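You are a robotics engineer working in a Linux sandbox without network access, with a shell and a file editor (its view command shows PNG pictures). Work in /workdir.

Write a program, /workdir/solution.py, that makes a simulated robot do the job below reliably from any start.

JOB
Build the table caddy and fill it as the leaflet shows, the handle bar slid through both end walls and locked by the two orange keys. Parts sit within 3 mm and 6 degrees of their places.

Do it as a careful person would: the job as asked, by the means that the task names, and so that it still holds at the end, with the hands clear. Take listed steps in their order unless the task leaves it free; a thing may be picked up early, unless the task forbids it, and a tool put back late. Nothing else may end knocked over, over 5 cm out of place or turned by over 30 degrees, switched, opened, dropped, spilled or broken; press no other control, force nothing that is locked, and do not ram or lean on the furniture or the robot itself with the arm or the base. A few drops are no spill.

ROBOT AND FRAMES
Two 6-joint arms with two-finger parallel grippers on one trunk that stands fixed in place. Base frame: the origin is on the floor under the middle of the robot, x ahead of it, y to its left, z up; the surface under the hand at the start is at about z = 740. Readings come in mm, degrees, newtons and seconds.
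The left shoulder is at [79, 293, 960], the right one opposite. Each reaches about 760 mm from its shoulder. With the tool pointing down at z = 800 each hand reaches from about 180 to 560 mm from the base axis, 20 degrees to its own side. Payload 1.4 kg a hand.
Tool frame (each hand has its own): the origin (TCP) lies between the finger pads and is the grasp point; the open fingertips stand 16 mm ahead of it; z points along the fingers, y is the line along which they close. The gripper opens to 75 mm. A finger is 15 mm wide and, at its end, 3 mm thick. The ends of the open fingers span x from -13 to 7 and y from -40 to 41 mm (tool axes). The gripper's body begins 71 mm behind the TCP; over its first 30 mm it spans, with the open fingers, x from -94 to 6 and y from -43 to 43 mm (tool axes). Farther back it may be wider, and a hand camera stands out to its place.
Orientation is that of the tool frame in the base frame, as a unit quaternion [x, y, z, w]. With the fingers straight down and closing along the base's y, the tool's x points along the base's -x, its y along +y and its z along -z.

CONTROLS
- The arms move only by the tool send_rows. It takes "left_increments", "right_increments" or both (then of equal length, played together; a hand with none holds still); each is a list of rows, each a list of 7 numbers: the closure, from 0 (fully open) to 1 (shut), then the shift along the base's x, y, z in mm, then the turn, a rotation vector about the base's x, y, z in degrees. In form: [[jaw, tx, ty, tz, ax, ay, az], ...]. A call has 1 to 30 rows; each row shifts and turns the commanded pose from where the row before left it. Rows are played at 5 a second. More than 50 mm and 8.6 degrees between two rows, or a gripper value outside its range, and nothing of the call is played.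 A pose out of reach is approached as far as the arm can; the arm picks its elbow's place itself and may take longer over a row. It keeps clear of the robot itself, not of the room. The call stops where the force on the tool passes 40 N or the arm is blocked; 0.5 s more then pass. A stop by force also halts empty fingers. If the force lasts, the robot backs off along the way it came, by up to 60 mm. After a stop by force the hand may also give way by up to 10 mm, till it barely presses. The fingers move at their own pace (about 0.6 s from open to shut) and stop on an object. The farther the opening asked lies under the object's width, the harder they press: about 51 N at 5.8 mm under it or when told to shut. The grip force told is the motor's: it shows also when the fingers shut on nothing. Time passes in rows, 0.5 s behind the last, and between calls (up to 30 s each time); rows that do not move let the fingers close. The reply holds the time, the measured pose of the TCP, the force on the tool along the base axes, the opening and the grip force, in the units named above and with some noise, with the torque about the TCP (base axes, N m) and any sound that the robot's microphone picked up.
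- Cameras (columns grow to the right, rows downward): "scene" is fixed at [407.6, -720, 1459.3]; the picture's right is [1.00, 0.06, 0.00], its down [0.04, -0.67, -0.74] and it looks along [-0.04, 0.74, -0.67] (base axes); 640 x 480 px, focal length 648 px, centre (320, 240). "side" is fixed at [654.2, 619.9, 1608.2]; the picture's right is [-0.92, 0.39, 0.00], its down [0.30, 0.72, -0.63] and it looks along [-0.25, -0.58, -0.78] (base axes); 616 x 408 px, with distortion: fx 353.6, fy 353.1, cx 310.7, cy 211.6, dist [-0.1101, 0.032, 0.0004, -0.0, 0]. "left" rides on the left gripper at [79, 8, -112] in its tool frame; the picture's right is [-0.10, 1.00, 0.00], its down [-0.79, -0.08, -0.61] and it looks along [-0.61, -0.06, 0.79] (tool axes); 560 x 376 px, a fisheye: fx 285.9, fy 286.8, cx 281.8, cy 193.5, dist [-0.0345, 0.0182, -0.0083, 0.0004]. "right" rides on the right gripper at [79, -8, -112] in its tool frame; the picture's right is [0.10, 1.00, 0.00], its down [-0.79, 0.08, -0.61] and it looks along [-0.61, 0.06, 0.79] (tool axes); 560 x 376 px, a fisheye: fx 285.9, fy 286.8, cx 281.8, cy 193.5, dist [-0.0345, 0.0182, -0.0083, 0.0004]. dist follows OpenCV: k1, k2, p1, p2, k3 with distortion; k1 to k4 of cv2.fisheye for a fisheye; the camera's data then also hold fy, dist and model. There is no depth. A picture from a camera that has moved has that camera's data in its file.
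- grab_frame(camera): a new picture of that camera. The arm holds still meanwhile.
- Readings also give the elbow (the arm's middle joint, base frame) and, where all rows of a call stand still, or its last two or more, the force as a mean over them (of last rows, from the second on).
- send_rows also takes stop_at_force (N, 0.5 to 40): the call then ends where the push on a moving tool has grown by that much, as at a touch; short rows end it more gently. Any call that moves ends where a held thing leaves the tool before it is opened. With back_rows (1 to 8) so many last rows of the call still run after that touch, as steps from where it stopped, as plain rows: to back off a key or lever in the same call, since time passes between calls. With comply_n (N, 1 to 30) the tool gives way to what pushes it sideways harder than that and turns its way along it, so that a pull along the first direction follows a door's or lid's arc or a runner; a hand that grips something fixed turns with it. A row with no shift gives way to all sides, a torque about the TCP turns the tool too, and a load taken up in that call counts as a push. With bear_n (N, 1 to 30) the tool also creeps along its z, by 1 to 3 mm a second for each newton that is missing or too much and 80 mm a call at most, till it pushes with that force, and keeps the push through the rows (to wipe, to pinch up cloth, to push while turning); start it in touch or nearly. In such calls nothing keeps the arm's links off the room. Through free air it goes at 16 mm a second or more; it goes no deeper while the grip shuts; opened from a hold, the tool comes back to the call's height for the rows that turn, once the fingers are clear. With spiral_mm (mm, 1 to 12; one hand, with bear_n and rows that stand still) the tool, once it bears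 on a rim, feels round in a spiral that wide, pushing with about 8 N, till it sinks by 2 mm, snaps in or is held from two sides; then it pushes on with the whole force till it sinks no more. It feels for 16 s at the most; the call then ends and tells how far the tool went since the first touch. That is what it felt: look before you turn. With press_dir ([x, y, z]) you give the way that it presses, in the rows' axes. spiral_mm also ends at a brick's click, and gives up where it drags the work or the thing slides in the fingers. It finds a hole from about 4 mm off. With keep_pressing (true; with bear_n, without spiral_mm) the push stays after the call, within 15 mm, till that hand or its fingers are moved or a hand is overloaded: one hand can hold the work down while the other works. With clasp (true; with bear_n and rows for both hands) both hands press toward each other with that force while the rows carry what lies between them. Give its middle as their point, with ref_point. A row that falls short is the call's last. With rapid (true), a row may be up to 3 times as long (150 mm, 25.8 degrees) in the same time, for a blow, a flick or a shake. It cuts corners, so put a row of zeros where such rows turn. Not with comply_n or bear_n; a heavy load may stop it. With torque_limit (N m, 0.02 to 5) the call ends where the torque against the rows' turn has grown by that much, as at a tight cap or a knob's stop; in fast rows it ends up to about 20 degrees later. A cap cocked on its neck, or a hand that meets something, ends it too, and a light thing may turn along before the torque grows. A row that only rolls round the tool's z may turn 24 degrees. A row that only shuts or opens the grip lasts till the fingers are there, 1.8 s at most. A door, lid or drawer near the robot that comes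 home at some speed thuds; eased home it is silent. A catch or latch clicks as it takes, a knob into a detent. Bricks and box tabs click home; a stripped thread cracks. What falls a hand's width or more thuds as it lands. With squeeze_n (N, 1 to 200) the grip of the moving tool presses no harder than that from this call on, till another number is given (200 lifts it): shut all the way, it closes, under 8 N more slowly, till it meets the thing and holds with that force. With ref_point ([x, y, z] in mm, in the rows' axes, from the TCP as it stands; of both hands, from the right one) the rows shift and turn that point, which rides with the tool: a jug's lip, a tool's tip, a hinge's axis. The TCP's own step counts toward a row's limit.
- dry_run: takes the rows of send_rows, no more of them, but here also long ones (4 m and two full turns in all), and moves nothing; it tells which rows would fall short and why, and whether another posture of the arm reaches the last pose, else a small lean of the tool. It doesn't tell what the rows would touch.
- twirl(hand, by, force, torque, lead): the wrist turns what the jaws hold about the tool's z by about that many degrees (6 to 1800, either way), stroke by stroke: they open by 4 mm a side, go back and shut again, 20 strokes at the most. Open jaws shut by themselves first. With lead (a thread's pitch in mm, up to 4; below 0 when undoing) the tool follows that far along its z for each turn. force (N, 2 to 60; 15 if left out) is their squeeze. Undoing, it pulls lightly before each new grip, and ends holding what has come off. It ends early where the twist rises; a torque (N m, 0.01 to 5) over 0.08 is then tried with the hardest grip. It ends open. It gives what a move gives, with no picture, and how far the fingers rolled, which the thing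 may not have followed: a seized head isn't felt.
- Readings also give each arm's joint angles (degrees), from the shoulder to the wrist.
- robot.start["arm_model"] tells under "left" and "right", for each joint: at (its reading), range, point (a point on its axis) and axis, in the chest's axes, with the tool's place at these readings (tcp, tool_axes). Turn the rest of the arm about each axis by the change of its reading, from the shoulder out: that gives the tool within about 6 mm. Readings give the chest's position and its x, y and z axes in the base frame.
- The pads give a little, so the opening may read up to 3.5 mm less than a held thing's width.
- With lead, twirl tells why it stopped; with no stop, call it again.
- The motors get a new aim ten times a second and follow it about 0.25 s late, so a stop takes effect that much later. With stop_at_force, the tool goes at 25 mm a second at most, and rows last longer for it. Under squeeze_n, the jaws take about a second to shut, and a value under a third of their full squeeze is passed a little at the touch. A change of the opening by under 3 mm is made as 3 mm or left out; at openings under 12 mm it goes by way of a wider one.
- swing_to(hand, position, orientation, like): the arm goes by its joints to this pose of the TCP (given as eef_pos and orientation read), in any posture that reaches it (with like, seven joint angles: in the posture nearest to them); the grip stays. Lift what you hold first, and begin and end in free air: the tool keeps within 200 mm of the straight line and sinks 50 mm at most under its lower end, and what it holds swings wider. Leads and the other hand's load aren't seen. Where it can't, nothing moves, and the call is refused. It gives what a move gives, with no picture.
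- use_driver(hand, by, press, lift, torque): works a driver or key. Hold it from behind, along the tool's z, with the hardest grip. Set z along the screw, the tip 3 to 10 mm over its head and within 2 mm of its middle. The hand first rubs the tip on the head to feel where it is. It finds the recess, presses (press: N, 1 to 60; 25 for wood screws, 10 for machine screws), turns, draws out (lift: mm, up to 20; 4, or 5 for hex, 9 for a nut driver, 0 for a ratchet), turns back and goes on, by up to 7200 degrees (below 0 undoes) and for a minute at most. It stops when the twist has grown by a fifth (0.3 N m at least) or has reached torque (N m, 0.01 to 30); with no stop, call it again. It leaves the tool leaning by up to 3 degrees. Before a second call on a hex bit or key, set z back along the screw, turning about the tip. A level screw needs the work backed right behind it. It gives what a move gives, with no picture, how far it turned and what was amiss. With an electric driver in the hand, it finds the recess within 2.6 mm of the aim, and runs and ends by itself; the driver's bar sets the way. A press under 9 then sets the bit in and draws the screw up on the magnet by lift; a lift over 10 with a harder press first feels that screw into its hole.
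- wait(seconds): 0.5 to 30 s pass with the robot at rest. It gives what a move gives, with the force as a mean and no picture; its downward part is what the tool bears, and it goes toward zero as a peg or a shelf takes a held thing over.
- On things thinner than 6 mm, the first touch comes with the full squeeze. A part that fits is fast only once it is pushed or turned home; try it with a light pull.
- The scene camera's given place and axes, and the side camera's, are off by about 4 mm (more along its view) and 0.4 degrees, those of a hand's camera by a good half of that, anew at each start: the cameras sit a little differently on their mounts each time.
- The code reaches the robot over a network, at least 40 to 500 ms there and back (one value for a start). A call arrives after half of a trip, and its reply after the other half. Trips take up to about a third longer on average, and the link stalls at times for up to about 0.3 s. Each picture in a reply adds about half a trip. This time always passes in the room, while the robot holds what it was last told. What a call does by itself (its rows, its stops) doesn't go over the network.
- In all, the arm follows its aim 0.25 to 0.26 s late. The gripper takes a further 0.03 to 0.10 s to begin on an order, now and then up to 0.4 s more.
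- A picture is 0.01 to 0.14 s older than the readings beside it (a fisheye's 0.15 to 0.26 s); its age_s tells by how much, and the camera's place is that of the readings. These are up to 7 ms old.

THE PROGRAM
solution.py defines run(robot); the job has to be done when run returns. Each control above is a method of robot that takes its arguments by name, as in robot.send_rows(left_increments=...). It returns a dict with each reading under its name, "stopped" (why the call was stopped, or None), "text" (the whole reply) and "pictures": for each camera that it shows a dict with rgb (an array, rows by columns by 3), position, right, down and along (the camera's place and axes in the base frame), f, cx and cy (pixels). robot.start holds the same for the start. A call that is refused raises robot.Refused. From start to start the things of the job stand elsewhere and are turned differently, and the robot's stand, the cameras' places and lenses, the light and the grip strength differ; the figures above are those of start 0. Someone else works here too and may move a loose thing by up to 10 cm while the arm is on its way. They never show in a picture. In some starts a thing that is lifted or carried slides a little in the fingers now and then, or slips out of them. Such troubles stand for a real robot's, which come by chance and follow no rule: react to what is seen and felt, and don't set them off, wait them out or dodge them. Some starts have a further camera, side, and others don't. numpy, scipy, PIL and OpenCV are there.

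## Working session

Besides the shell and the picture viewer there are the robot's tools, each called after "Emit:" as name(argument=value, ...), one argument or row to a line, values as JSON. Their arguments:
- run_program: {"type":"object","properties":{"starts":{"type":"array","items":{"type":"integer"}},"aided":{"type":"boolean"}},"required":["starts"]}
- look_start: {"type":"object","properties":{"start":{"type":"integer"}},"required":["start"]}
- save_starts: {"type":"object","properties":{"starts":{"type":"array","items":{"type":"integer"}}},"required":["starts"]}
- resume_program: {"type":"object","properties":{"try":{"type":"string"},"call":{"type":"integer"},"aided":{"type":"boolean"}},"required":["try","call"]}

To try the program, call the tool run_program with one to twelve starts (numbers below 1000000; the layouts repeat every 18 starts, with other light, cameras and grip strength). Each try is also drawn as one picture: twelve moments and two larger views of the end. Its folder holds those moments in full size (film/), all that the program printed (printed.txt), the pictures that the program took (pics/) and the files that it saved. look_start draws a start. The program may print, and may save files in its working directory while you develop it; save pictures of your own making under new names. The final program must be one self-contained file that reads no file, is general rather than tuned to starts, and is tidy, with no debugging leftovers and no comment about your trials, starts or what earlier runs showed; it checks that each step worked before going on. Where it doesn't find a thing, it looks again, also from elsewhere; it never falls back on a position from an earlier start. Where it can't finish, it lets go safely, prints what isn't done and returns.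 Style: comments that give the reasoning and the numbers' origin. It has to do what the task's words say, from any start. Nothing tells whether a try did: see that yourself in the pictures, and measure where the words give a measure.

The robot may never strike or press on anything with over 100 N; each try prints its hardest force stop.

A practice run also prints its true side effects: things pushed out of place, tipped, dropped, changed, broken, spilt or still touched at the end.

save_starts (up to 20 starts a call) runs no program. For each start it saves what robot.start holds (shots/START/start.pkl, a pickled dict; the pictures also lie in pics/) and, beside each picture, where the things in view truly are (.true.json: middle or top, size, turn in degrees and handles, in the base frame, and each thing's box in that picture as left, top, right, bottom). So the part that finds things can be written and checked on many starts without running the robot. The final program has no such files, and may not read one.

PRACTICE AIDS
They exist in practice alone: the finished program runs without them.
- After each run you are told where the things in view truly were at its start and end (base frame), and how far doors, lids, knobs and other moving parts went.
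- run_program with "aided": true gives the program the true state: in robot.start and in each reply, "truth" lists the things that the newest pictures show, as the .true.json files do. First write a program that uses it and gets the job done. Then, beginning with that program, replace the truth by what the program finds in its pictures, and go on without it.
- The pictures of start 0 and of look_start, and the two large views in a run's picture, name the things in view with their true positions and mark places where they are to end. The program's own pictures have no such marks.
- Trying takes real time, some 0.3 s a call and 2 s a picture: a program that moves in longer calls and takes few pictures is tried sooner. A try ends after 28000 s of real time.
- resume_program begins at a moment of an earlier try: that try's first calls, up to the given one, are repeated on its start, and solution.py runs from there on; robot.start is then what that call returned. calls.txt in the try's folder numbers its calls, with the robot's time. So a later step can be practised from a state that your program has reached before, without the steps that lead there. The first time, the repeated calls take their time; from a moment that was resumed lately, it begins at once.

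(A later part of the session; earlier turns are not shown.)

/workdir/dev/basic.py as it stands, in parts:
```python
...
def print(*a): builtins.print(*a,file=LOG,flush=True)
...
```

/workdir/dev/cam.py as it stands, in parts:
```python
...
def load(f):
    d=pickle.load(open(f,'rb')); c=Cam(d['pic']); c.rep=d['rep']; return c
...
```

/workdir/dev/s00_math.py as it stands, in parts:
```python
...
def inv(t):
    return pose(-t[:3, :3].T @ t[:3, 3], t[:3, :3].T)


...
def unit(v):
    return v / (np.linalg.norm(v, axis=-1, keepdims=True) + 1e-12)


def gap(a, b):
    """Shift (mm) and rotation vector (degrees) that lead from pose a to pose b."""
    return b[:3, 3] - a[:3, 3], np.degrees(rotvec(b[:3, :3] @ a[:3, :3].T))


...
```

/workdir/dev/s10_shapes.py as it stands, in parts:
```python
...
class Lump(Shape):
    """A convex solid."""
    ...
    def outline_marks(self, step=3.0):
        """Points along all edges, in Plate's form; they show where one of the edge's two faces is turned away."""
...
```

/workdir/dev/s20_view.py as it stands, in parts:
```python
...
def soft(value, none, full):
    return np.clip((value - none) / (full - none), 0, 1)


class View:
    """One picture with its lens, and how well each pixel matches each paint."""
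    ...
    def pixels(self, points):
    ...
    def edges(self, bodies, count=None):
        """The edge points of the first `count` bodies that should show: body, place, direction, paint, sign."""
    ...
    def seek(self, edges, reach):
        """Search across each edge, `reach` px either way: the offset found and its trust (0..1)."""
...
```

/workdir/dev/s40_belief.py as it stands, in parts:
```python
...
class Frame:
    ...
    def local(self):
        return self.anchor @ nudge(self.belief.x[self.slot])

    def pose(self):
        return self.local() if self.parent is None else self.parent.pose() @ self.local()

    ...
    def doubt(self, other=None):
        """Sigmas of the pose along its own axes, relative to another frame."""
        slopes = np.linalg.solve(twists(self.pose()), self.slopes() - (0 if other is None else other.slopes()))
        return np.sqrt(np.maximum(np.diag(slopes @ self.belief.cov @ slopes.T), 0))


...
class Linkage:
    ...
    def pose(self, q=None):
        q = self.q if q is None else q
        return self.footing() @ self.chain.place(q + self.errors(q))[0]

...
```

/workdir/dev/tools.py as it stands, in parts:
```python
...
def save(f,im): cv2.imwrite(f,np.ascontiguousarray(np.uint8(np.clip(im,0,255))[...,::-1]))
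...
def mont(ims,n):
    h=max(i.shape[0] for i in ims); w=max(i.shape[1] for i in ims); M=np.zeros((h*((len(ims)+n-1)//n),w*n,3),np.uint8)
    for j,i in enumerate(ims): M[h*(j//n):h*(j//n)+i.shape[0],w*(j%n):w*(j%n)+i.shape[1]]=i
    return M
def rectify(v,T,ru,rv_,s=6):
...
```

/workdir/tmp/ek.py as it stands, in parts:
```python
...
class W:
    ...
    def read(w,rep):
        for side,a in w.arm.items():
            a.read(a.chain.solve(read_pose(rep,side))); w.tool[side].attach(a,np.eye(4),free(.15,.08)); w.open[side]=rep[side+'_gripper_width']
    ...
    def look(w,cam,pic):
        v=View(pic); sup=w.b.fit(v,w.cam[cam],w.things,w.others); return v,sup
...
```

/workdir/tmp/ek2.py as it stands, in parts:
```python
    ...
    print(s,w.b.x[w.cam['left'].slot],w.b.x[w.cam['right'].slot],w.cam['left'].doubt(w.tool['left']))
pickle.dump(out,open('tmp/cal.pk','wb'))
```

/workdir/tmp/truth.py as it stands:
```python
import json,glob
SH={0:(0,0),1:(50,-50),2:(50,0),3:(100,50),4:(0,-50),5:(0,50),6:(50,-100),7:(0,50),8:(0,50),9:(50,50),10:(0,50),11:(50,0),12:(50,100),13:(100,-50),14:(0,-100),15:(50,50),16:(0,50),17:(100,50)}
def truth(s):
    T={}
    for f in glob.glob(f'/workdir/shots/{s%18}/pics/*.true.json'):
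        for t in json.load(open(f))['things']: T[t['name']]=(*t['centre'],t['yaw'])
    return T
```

View /workdir/tmp/a.png

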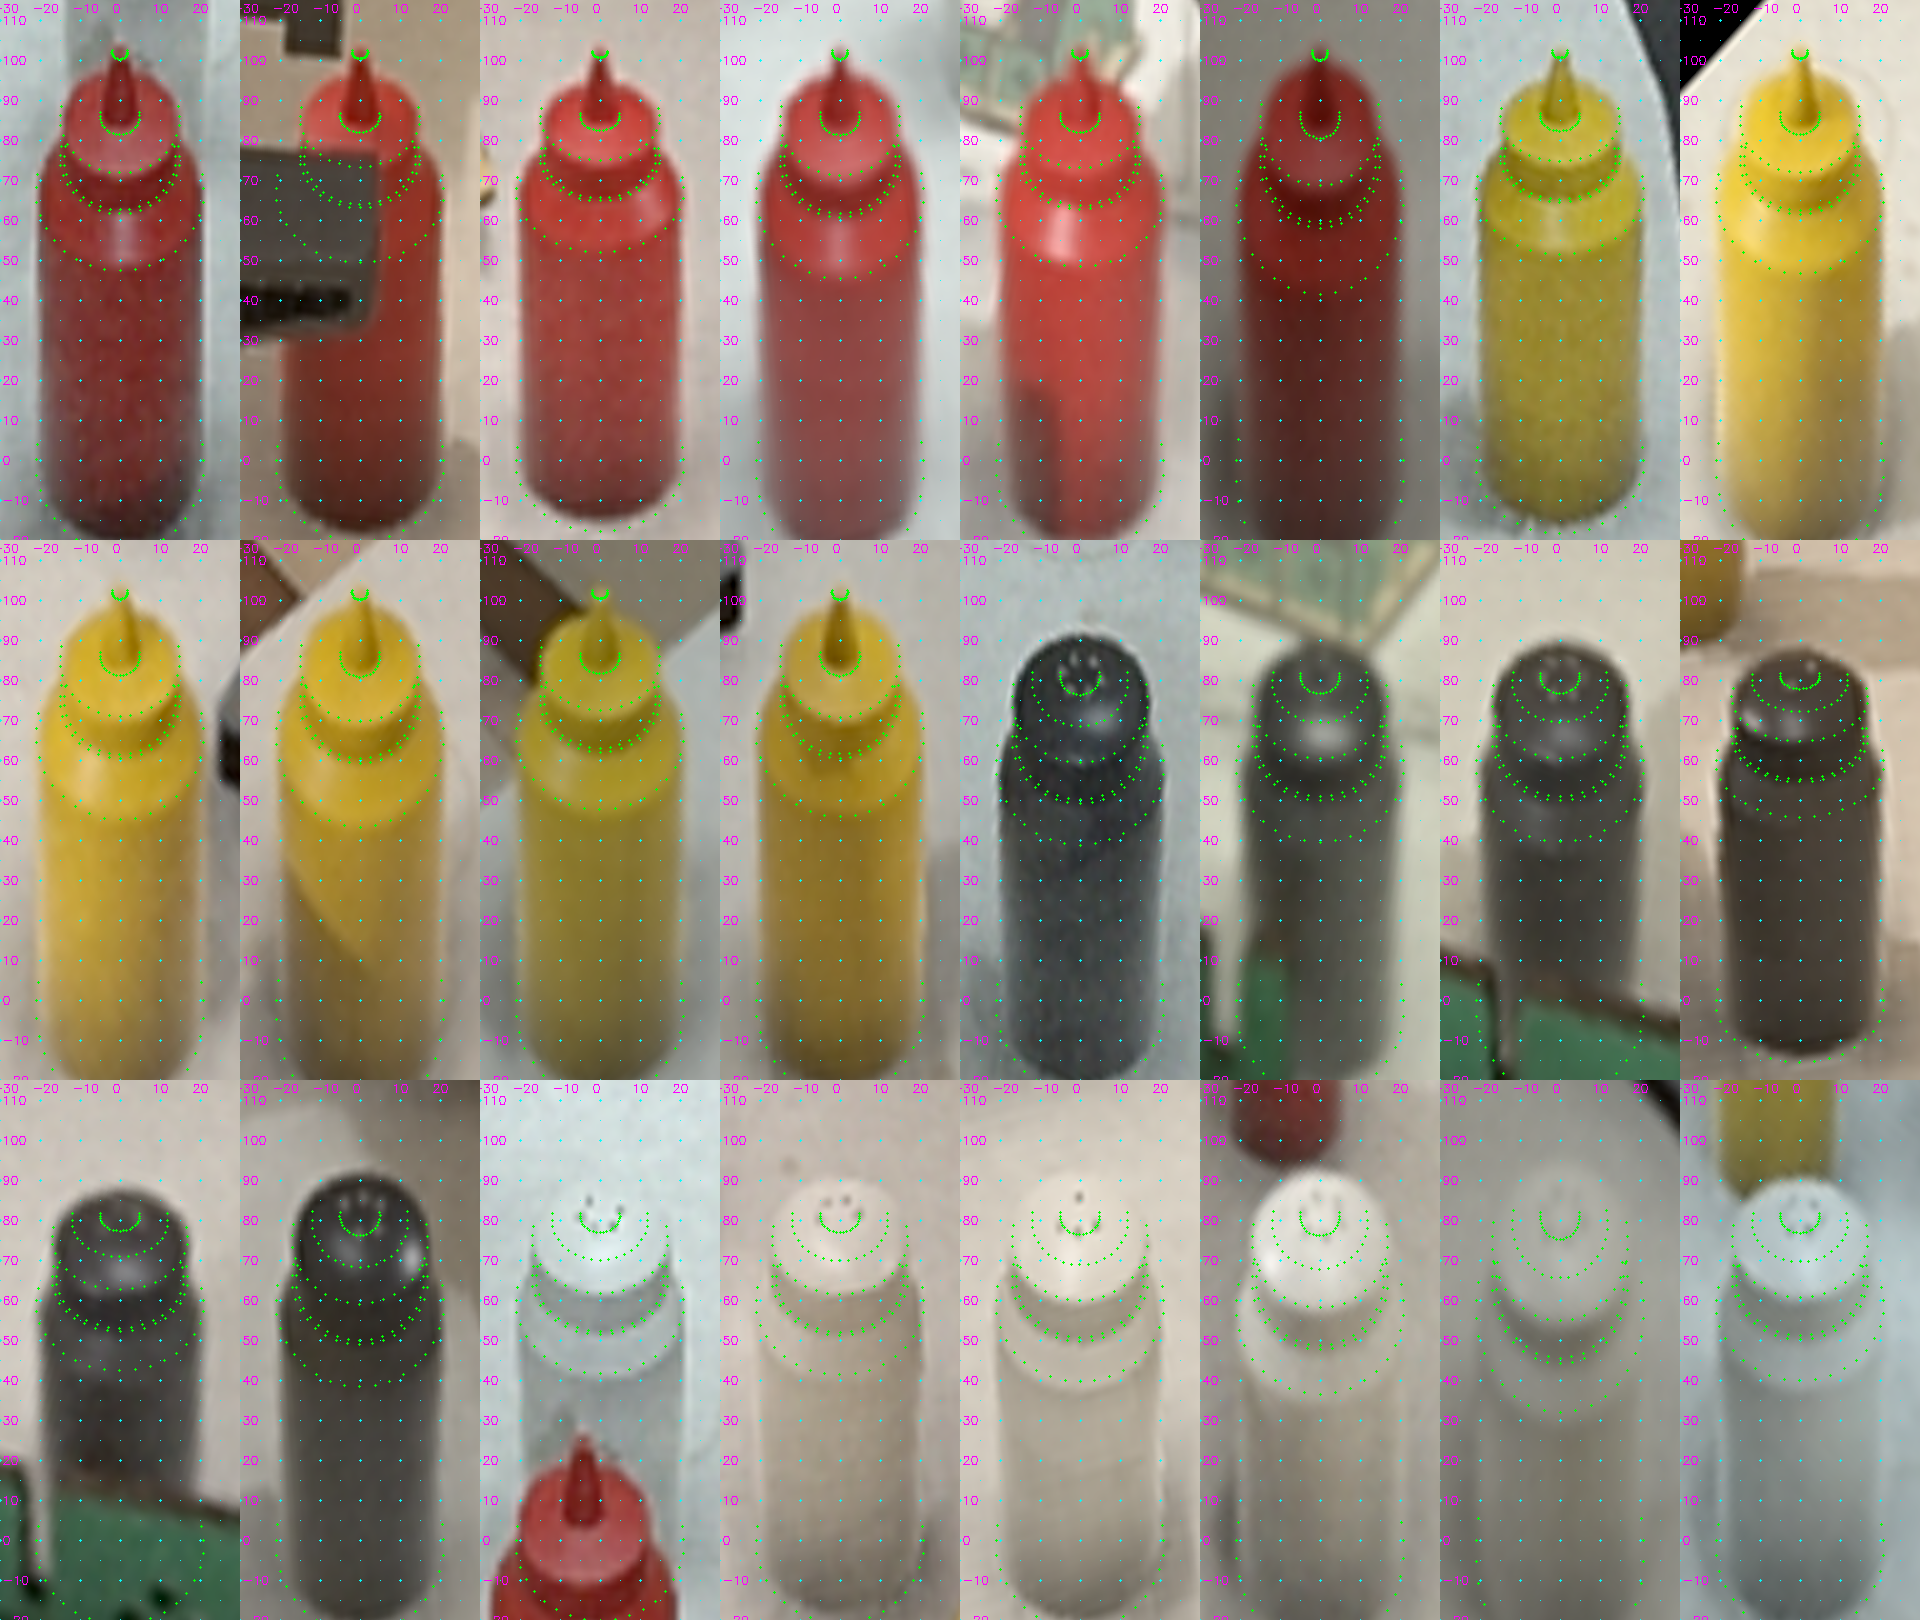

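```bash
cd /workdir; export OMP_NUM_THREADS=1; sed -i 's/^SHAKER = .*/SHAKER = [[(19, 0), (21, 2.5), (21, 60), (16, 66)], [(17, 66), (17, 75.5), (12, 79.5), (5, 81)]]/; s/^SQUEEZER = .*/SQUEEZER = [[(19, 0), (21, 2.5), (21, 68), (14, 76)], [(15, 76), (15, 84.5), (4, 86)], [(4, 86), (1.5, 102)]]/' dev/s10_shapes.py
cat > tmp/ek3.py <<'E'
from ek import *
out=[]
for s in (0,4,5):
    D=f'runs/007_start{s}'; dx,dy,st=pickle.load(open(D+'/meta.pkl','rb')); w=W(st,s); st['pictures']
    for side in ('left','right'):
        A=[];E=[]
        for f in sorted(glob.glob(f'{D}/{side}??.pkl')):
            x=pickle.load(open(f,'rb')); w.read(x['rep']); p0=w.cam[side].pose()@inv(w.cam[side].local()); v,sup=w.look(side,x['pic']); A.append(v.image); g=gap(p0,w.tool[side].pose()); E.append([np.linalg.norm(g[0]),np.linalg.norm(g[1])])
        print(s,side,w.b.x[w.cam[side].slot],w.cam[side].doubt(w.tool[side]),x['rep'][side+'_gripper_width'],w.b.x[w.arm[side].offsets],w.b.x[w.arm[side].sag]); print(np.array(E).T.round(1))
        out.append(dict(s=s,side=side,mount=w.cam[side].local(),im=np.percentile(A,70,axis=0),pic=x['pic'],w=x['rep'][side+'_gripper_width']))
pickle.dump(out,open('tmp/fing.pk','wb'))
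E
python tmp/ek3.py; cat > tmp/fing.py <<'E'
from ek import *
ims=[];im2=[]
for o in pickle.load(open('tmp/fing.pk','rb')):
    v=View(o['pic']); v.raw=np.float32(o['im']*220); v.pose=o['mount']
    for sg in (1,-1):
        ims.append(rectify(v,pose((0,sg*o['w']/2,0),np.c_[X,Z,-Y]),(-40,12),(-25,22),6))
        im2.append(rectify(v,pose((7,sg*o['w']/2,0),np.c_[sg*Y,Z,sg*X]),(-15,37),(-25,22),6))
save('tmp/a.png',mont(ims+im2,6))
E
python tmp/fing.py
```

```text
0 left [ 0.36 -0.39  0.18 -0.11 -0.08 -0.06] [0.64 0.46 0.38 0.06 0.18 0.23] 74.9 [ 0.11 -0.19  1.15  0.52  0.05  1.13] [ 0.    0.02 -0.06  0.84  0.89  0.  ]
[[2.1 2.  1.7 1.4 2.3 1.1 1.  1.  1.5 0.6 1.1 0.6 1.7 0.9 0.8 0.5 1.3 1.1 0.7 1.1 0.7 1.4]
 [1.2 0.1 0.3 0.3 0.4 0.1 0.3 0.2 0.4 0.3 0.2 0.2 0.3 0.  0.1 0.1 0.3 0.2 0.1 0.2 0.1 0.3]]
0 right [ 3.37 -2.11  0.1  -0.16 -0.03 -0.24] [0.65 0.52 0.5  0.05 0.18 0.23] 74.9 [ 0.27 -0.08  0.6   4.78  1.96 -4.61] [ 0.    0.   -0.2   1.18  0.82  0.  ]
[[8.5 5.2 1.6 1.7 0.9 1.2 1.1 1.2 0.5 0.4 0.5 0.8 0.8 0.6 0.5 1.4 0.5 1.  0.7 0.9 0.5 1. ]
 [6.3 0.2 0.2 0.2 0.5 0.2 0.2 0.2 0.2 0.2 0.1 0.3 0.1 0.2 0.1 0.2 0.1 0.2 0.1 0.1 0.2 0.2]]
4 left [-0.96 -0.66  3.26 -0.3   0.15  0.17] [0.64 0.48 0.37 0.06 0.18 0.23] 75.0 [ 0.44 -0.33  0.21  1.85  1.28  1.09] [0.   0.04 0.07 1.01 1.05 0.  ]
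[[4.4 5.2 1.4 1.9 0.5 0.9 1.  0.7 0.8 1.1 0.5 2.  1.1 0.6 0.9 1.9 0.7 0.1 1.4 0.4 0.7 1.2]
 [1.8 0.5 0.3 0.3 0.1 0.2 0.1 0.3 0.2 0.2 0.1 0.4 0.1 0.1 0.3 0.3 0.2 0.1 0.1 0.  0.1 0.2]]
4 right [-0.67  1.31 -2.3  -0.31 -0.13 -0.13] [0.65 0.57 0.54 0.05 0.18 0.23] 75.0 [ 0.46 -0.15  0.32  1.78  2.18 -3.18] [ 0.    0.03 -0.02  1.    0.88  0.  ]
[[5.5 3.6 1.1 0.4 0.5 1.  1.9 0.2 0.5 0.8 0.9 0.8 1.4 0.4 1.7 0.5 1.4 0.4 0.5 1.1 0.8 1.4]
 [4.  0.3 0.1 0.1 0.6 0.2 0.4 0.2 0.3 0.2 0.3 0.2 0.2 0.1 0.3 0.1 0.2 0.  0.1 0.2 0.1 0.3]]
5 left [-0.01  3.09  4.35 -0.12 -0.01  0.03] [0.63 0.51 0.4  0.06 0.18 0.23] 75.0 [-0.32 -0.14  0.1  -0.15 -1.31  0.69] [ 0.    0.03 -0.01  0.91  1.06  0.  ]
[[6.6 4.4 2.4 1.1 1.1 0.7 2.1 1.1 1.5 0.7 0.8 0.6 0.2 0.5 0.7 0.4 1.3 0.9 1.3 1.2 1.2 0.8]
 [1.5 0.5 0.3 0.2 0.3 0.2 0.2 0.2 0.2 0.3 0.2 0.1 0.1 0.1 0.2 0.2 0.3 0.2 0.3 0.2 0.2 0.3]]
5 right [ 1.68 -0.89 -3.24 -0.11 -0.04 -0.1 ] [0.66 0.56 0.51 0.06 0.18 0.23] 75.0 [ 0.51 -0.2   1.09  1.21  1.07 -0.28] [ 0.    0.02 -0.22  1.03  0.81  0.  ]
[[6.  2.  0.4 1.4 1.1 1.3 1.2 0.8 0.3 0.7 1.  0.4 1.7 0.3 2.  0.5 0.7 0.3 0.9 1.9 0.5 1.3]
 [1.6 0.3 0.2 0.  0.6 0.1 0.1 0.3 0.1 0.3 0.4 0.1 0.1 0.2 0.1 0.1 0.3 0.1 0.2 0.2 0.2 0.4]]
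```

View /workdir/tmp/a.png

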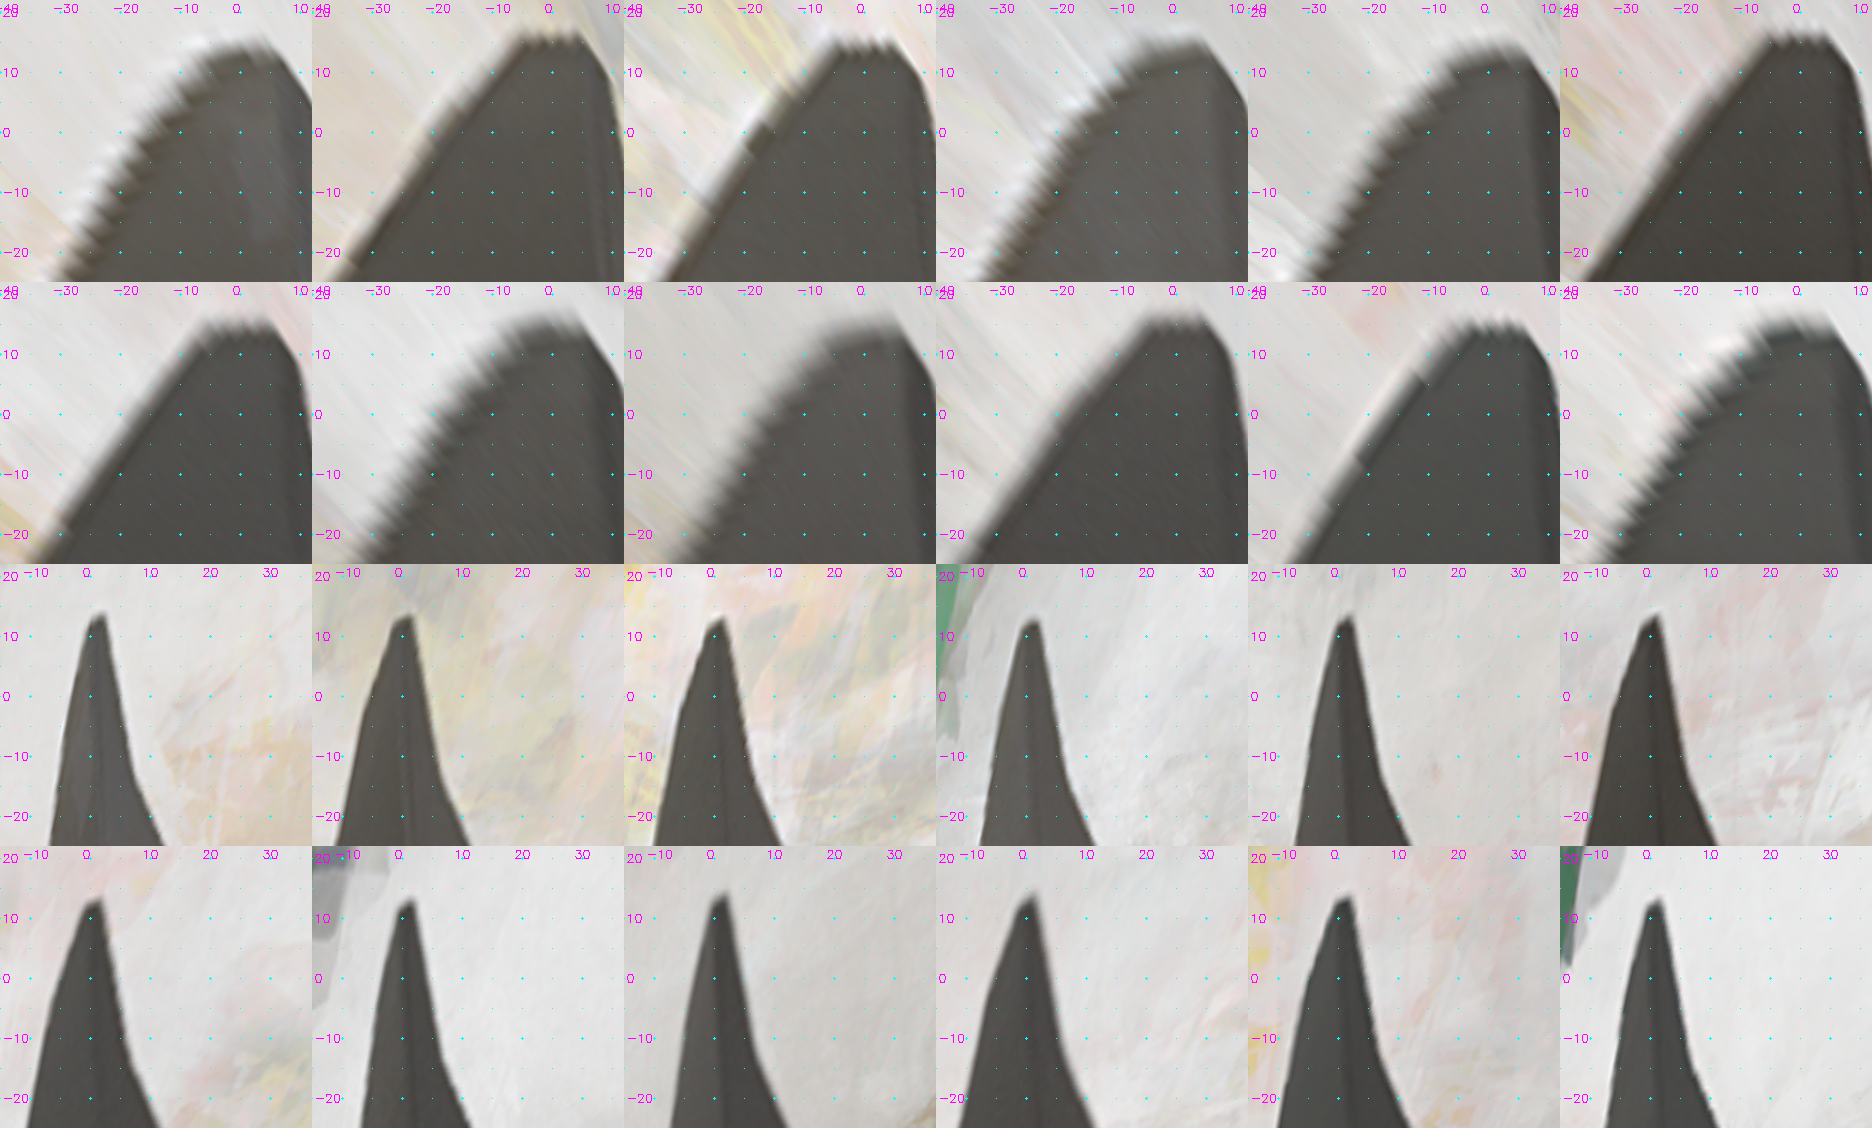

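```bash
cd /workdir; export OMP_NUM_THREADS=1; cat > tmp/fing2.py <<'E'
from ek import *
from scipy.optimize import least_squares
O=pickle.load(open('tmp/fing.pk','rb'))
def corners(p): # front, back, end z, thick, kink x, rear x, rear thick
    return np.array([(p[0],0,p[2]),(p[1],0,p[2]),(p[0],p[3],p[2]),(p[1],p[3],p[2]),(p[4],0,0),(p[5],0,-14),(7,0,-14),(7,p[6],-14)])
p=np.array([4.5,-5,15.5,2.3,-18.5,-28,7.])
V=[]
for o in O:
    pic=dict(o['pic']); pic['rgb']=np.clip(o['im']*220,0,255); v=View(pic); v.image=np.float32(o['im']); v.pose=o['mount']; v.match[BLACK]=soft(v.image[...,1],.55,.42); V.append(v)
for it in range(4):
    G=[]
    for o,v in zip(O,V):
        for sg in (1,-1):
            L=Lump(corners(p)*(1,sg,1),BLACK); m=L.outline_marks(1.2); L.marks=m[m[:,2]>-12]; T=pose((0,sg*o['w']/2,0))
            e=v.edges([(L,T)]); off,tr=v.seek(e,3); G.append((v,sg,T,e,e['at']+off[:,None]*e['normal'],tr))
    def res(p):
        R=[]
        for v,sg,T,e,g,tr in G:
            px=np.float32(v.pixels(put(T,corners(p)*(1,sg,1)))); h=cv2.convexHull(px*100)
            R.append(np.array([cv2.pointPolygonTest(h,(float(a*100),float(b*100)),True)/100 for a,b in g])*np.sqrt(tr))
        return R
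    s=least_squares(lambda q:np.r_[np.concatenate(res(q)),(q-p)*.3],p,loss='soft_l1',diff_step=1e-2); p=s.x
    print(p,[round(float(np.sqrt(np.mean(r**2))),2) for r in res(p)],[len(g[4]) for g in G][:2])
E
python tmp/fing2.py; cat > tmp/body.py <<'E'
from ek import *
out=[o for o in pickle.load(open('tmp/cal.pk','rb')) if o['cam']=='scene']; ims=[]
def balls(o,side):
    J=o['joints'][side]; T=o['tool'][side]; B=[]
    ac=unit(np.cross(Z,J[1]-J[0]))
    B+=[(J[1]+(J[2]-J[1])*t,42) for t in (0,.25,.5,.75)]+[(J[2],52)]+[(J[2]+(J[3]-J[2])*t,38) for t in (.25,.5,.75)]+[(J[3],42),(J[4],40)]
    B+=[(put(T,p),r) for p,r in [((-44,0,-125),34),((79,0,-115),24),((40,0,-140),14)]]
    return B
for o in out:
    v=View(o['pic']); v.pose=o['pose']; im=np.uint8(255*(v.raw/255)**.6)
    for side in ('left','right'):
        for p,r in balls(o,side):
            d=(p-v.pose[:3,3])@v.pose[:3,2]
            if d>100: cv2.circle(im,tuple(np.int32(v.pixels(p)).tolist()),int(r*v.focal[0]/d),(0,255,0),1)
    for z in (900,):
      for x in (-80,120):
        P=v.pixels(np.array([(x,y,z) for y in range(-400,401,50)]))
        for p in P: cv2.circle(im,tuple(np.int32(p).tolist()),2,(255,0,255),-1)
    ims.append(im)
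save('tmp/a.png',mont(ims,3))
E
python tmp/body.py
```

```text
[  5.52  -4.96  15.47   3.11 -18.92 -28.     7.14] [0.64, 0.46, 0.29, 0.27, 0.59, 0.54, 0.15, 0.23, 0.46, 0.36, 0.33, 0.27] [50, 50]
[  5.55  -4.99  15.44   3.1  -18.94 -28.     7.14] [0.61, 0.46, 0.32, 0.29, 0.59, 0.53, 0.15, 0.23, 0.47, 0.36, 0.34, 0.28] [52, 52]
[  5.55  -4.99  15.44   3.1  -18.94 -28.     7.14] [0.61, 0.46, 0.32, 0.29, 0.59, 0.53, 0.15, 0.23, 0.47, 0.36, 0.34, 0.28] [52, 52]
[  5.55  -4.99  15.44   3.1  -18.94 -28.     7.14] [0.61, 0.46, 0.32, 0.29, 0.59, 0.53, 0.15, 0.23, 0.47, 0.36, 0.34, 0.28] [52, 52]
```

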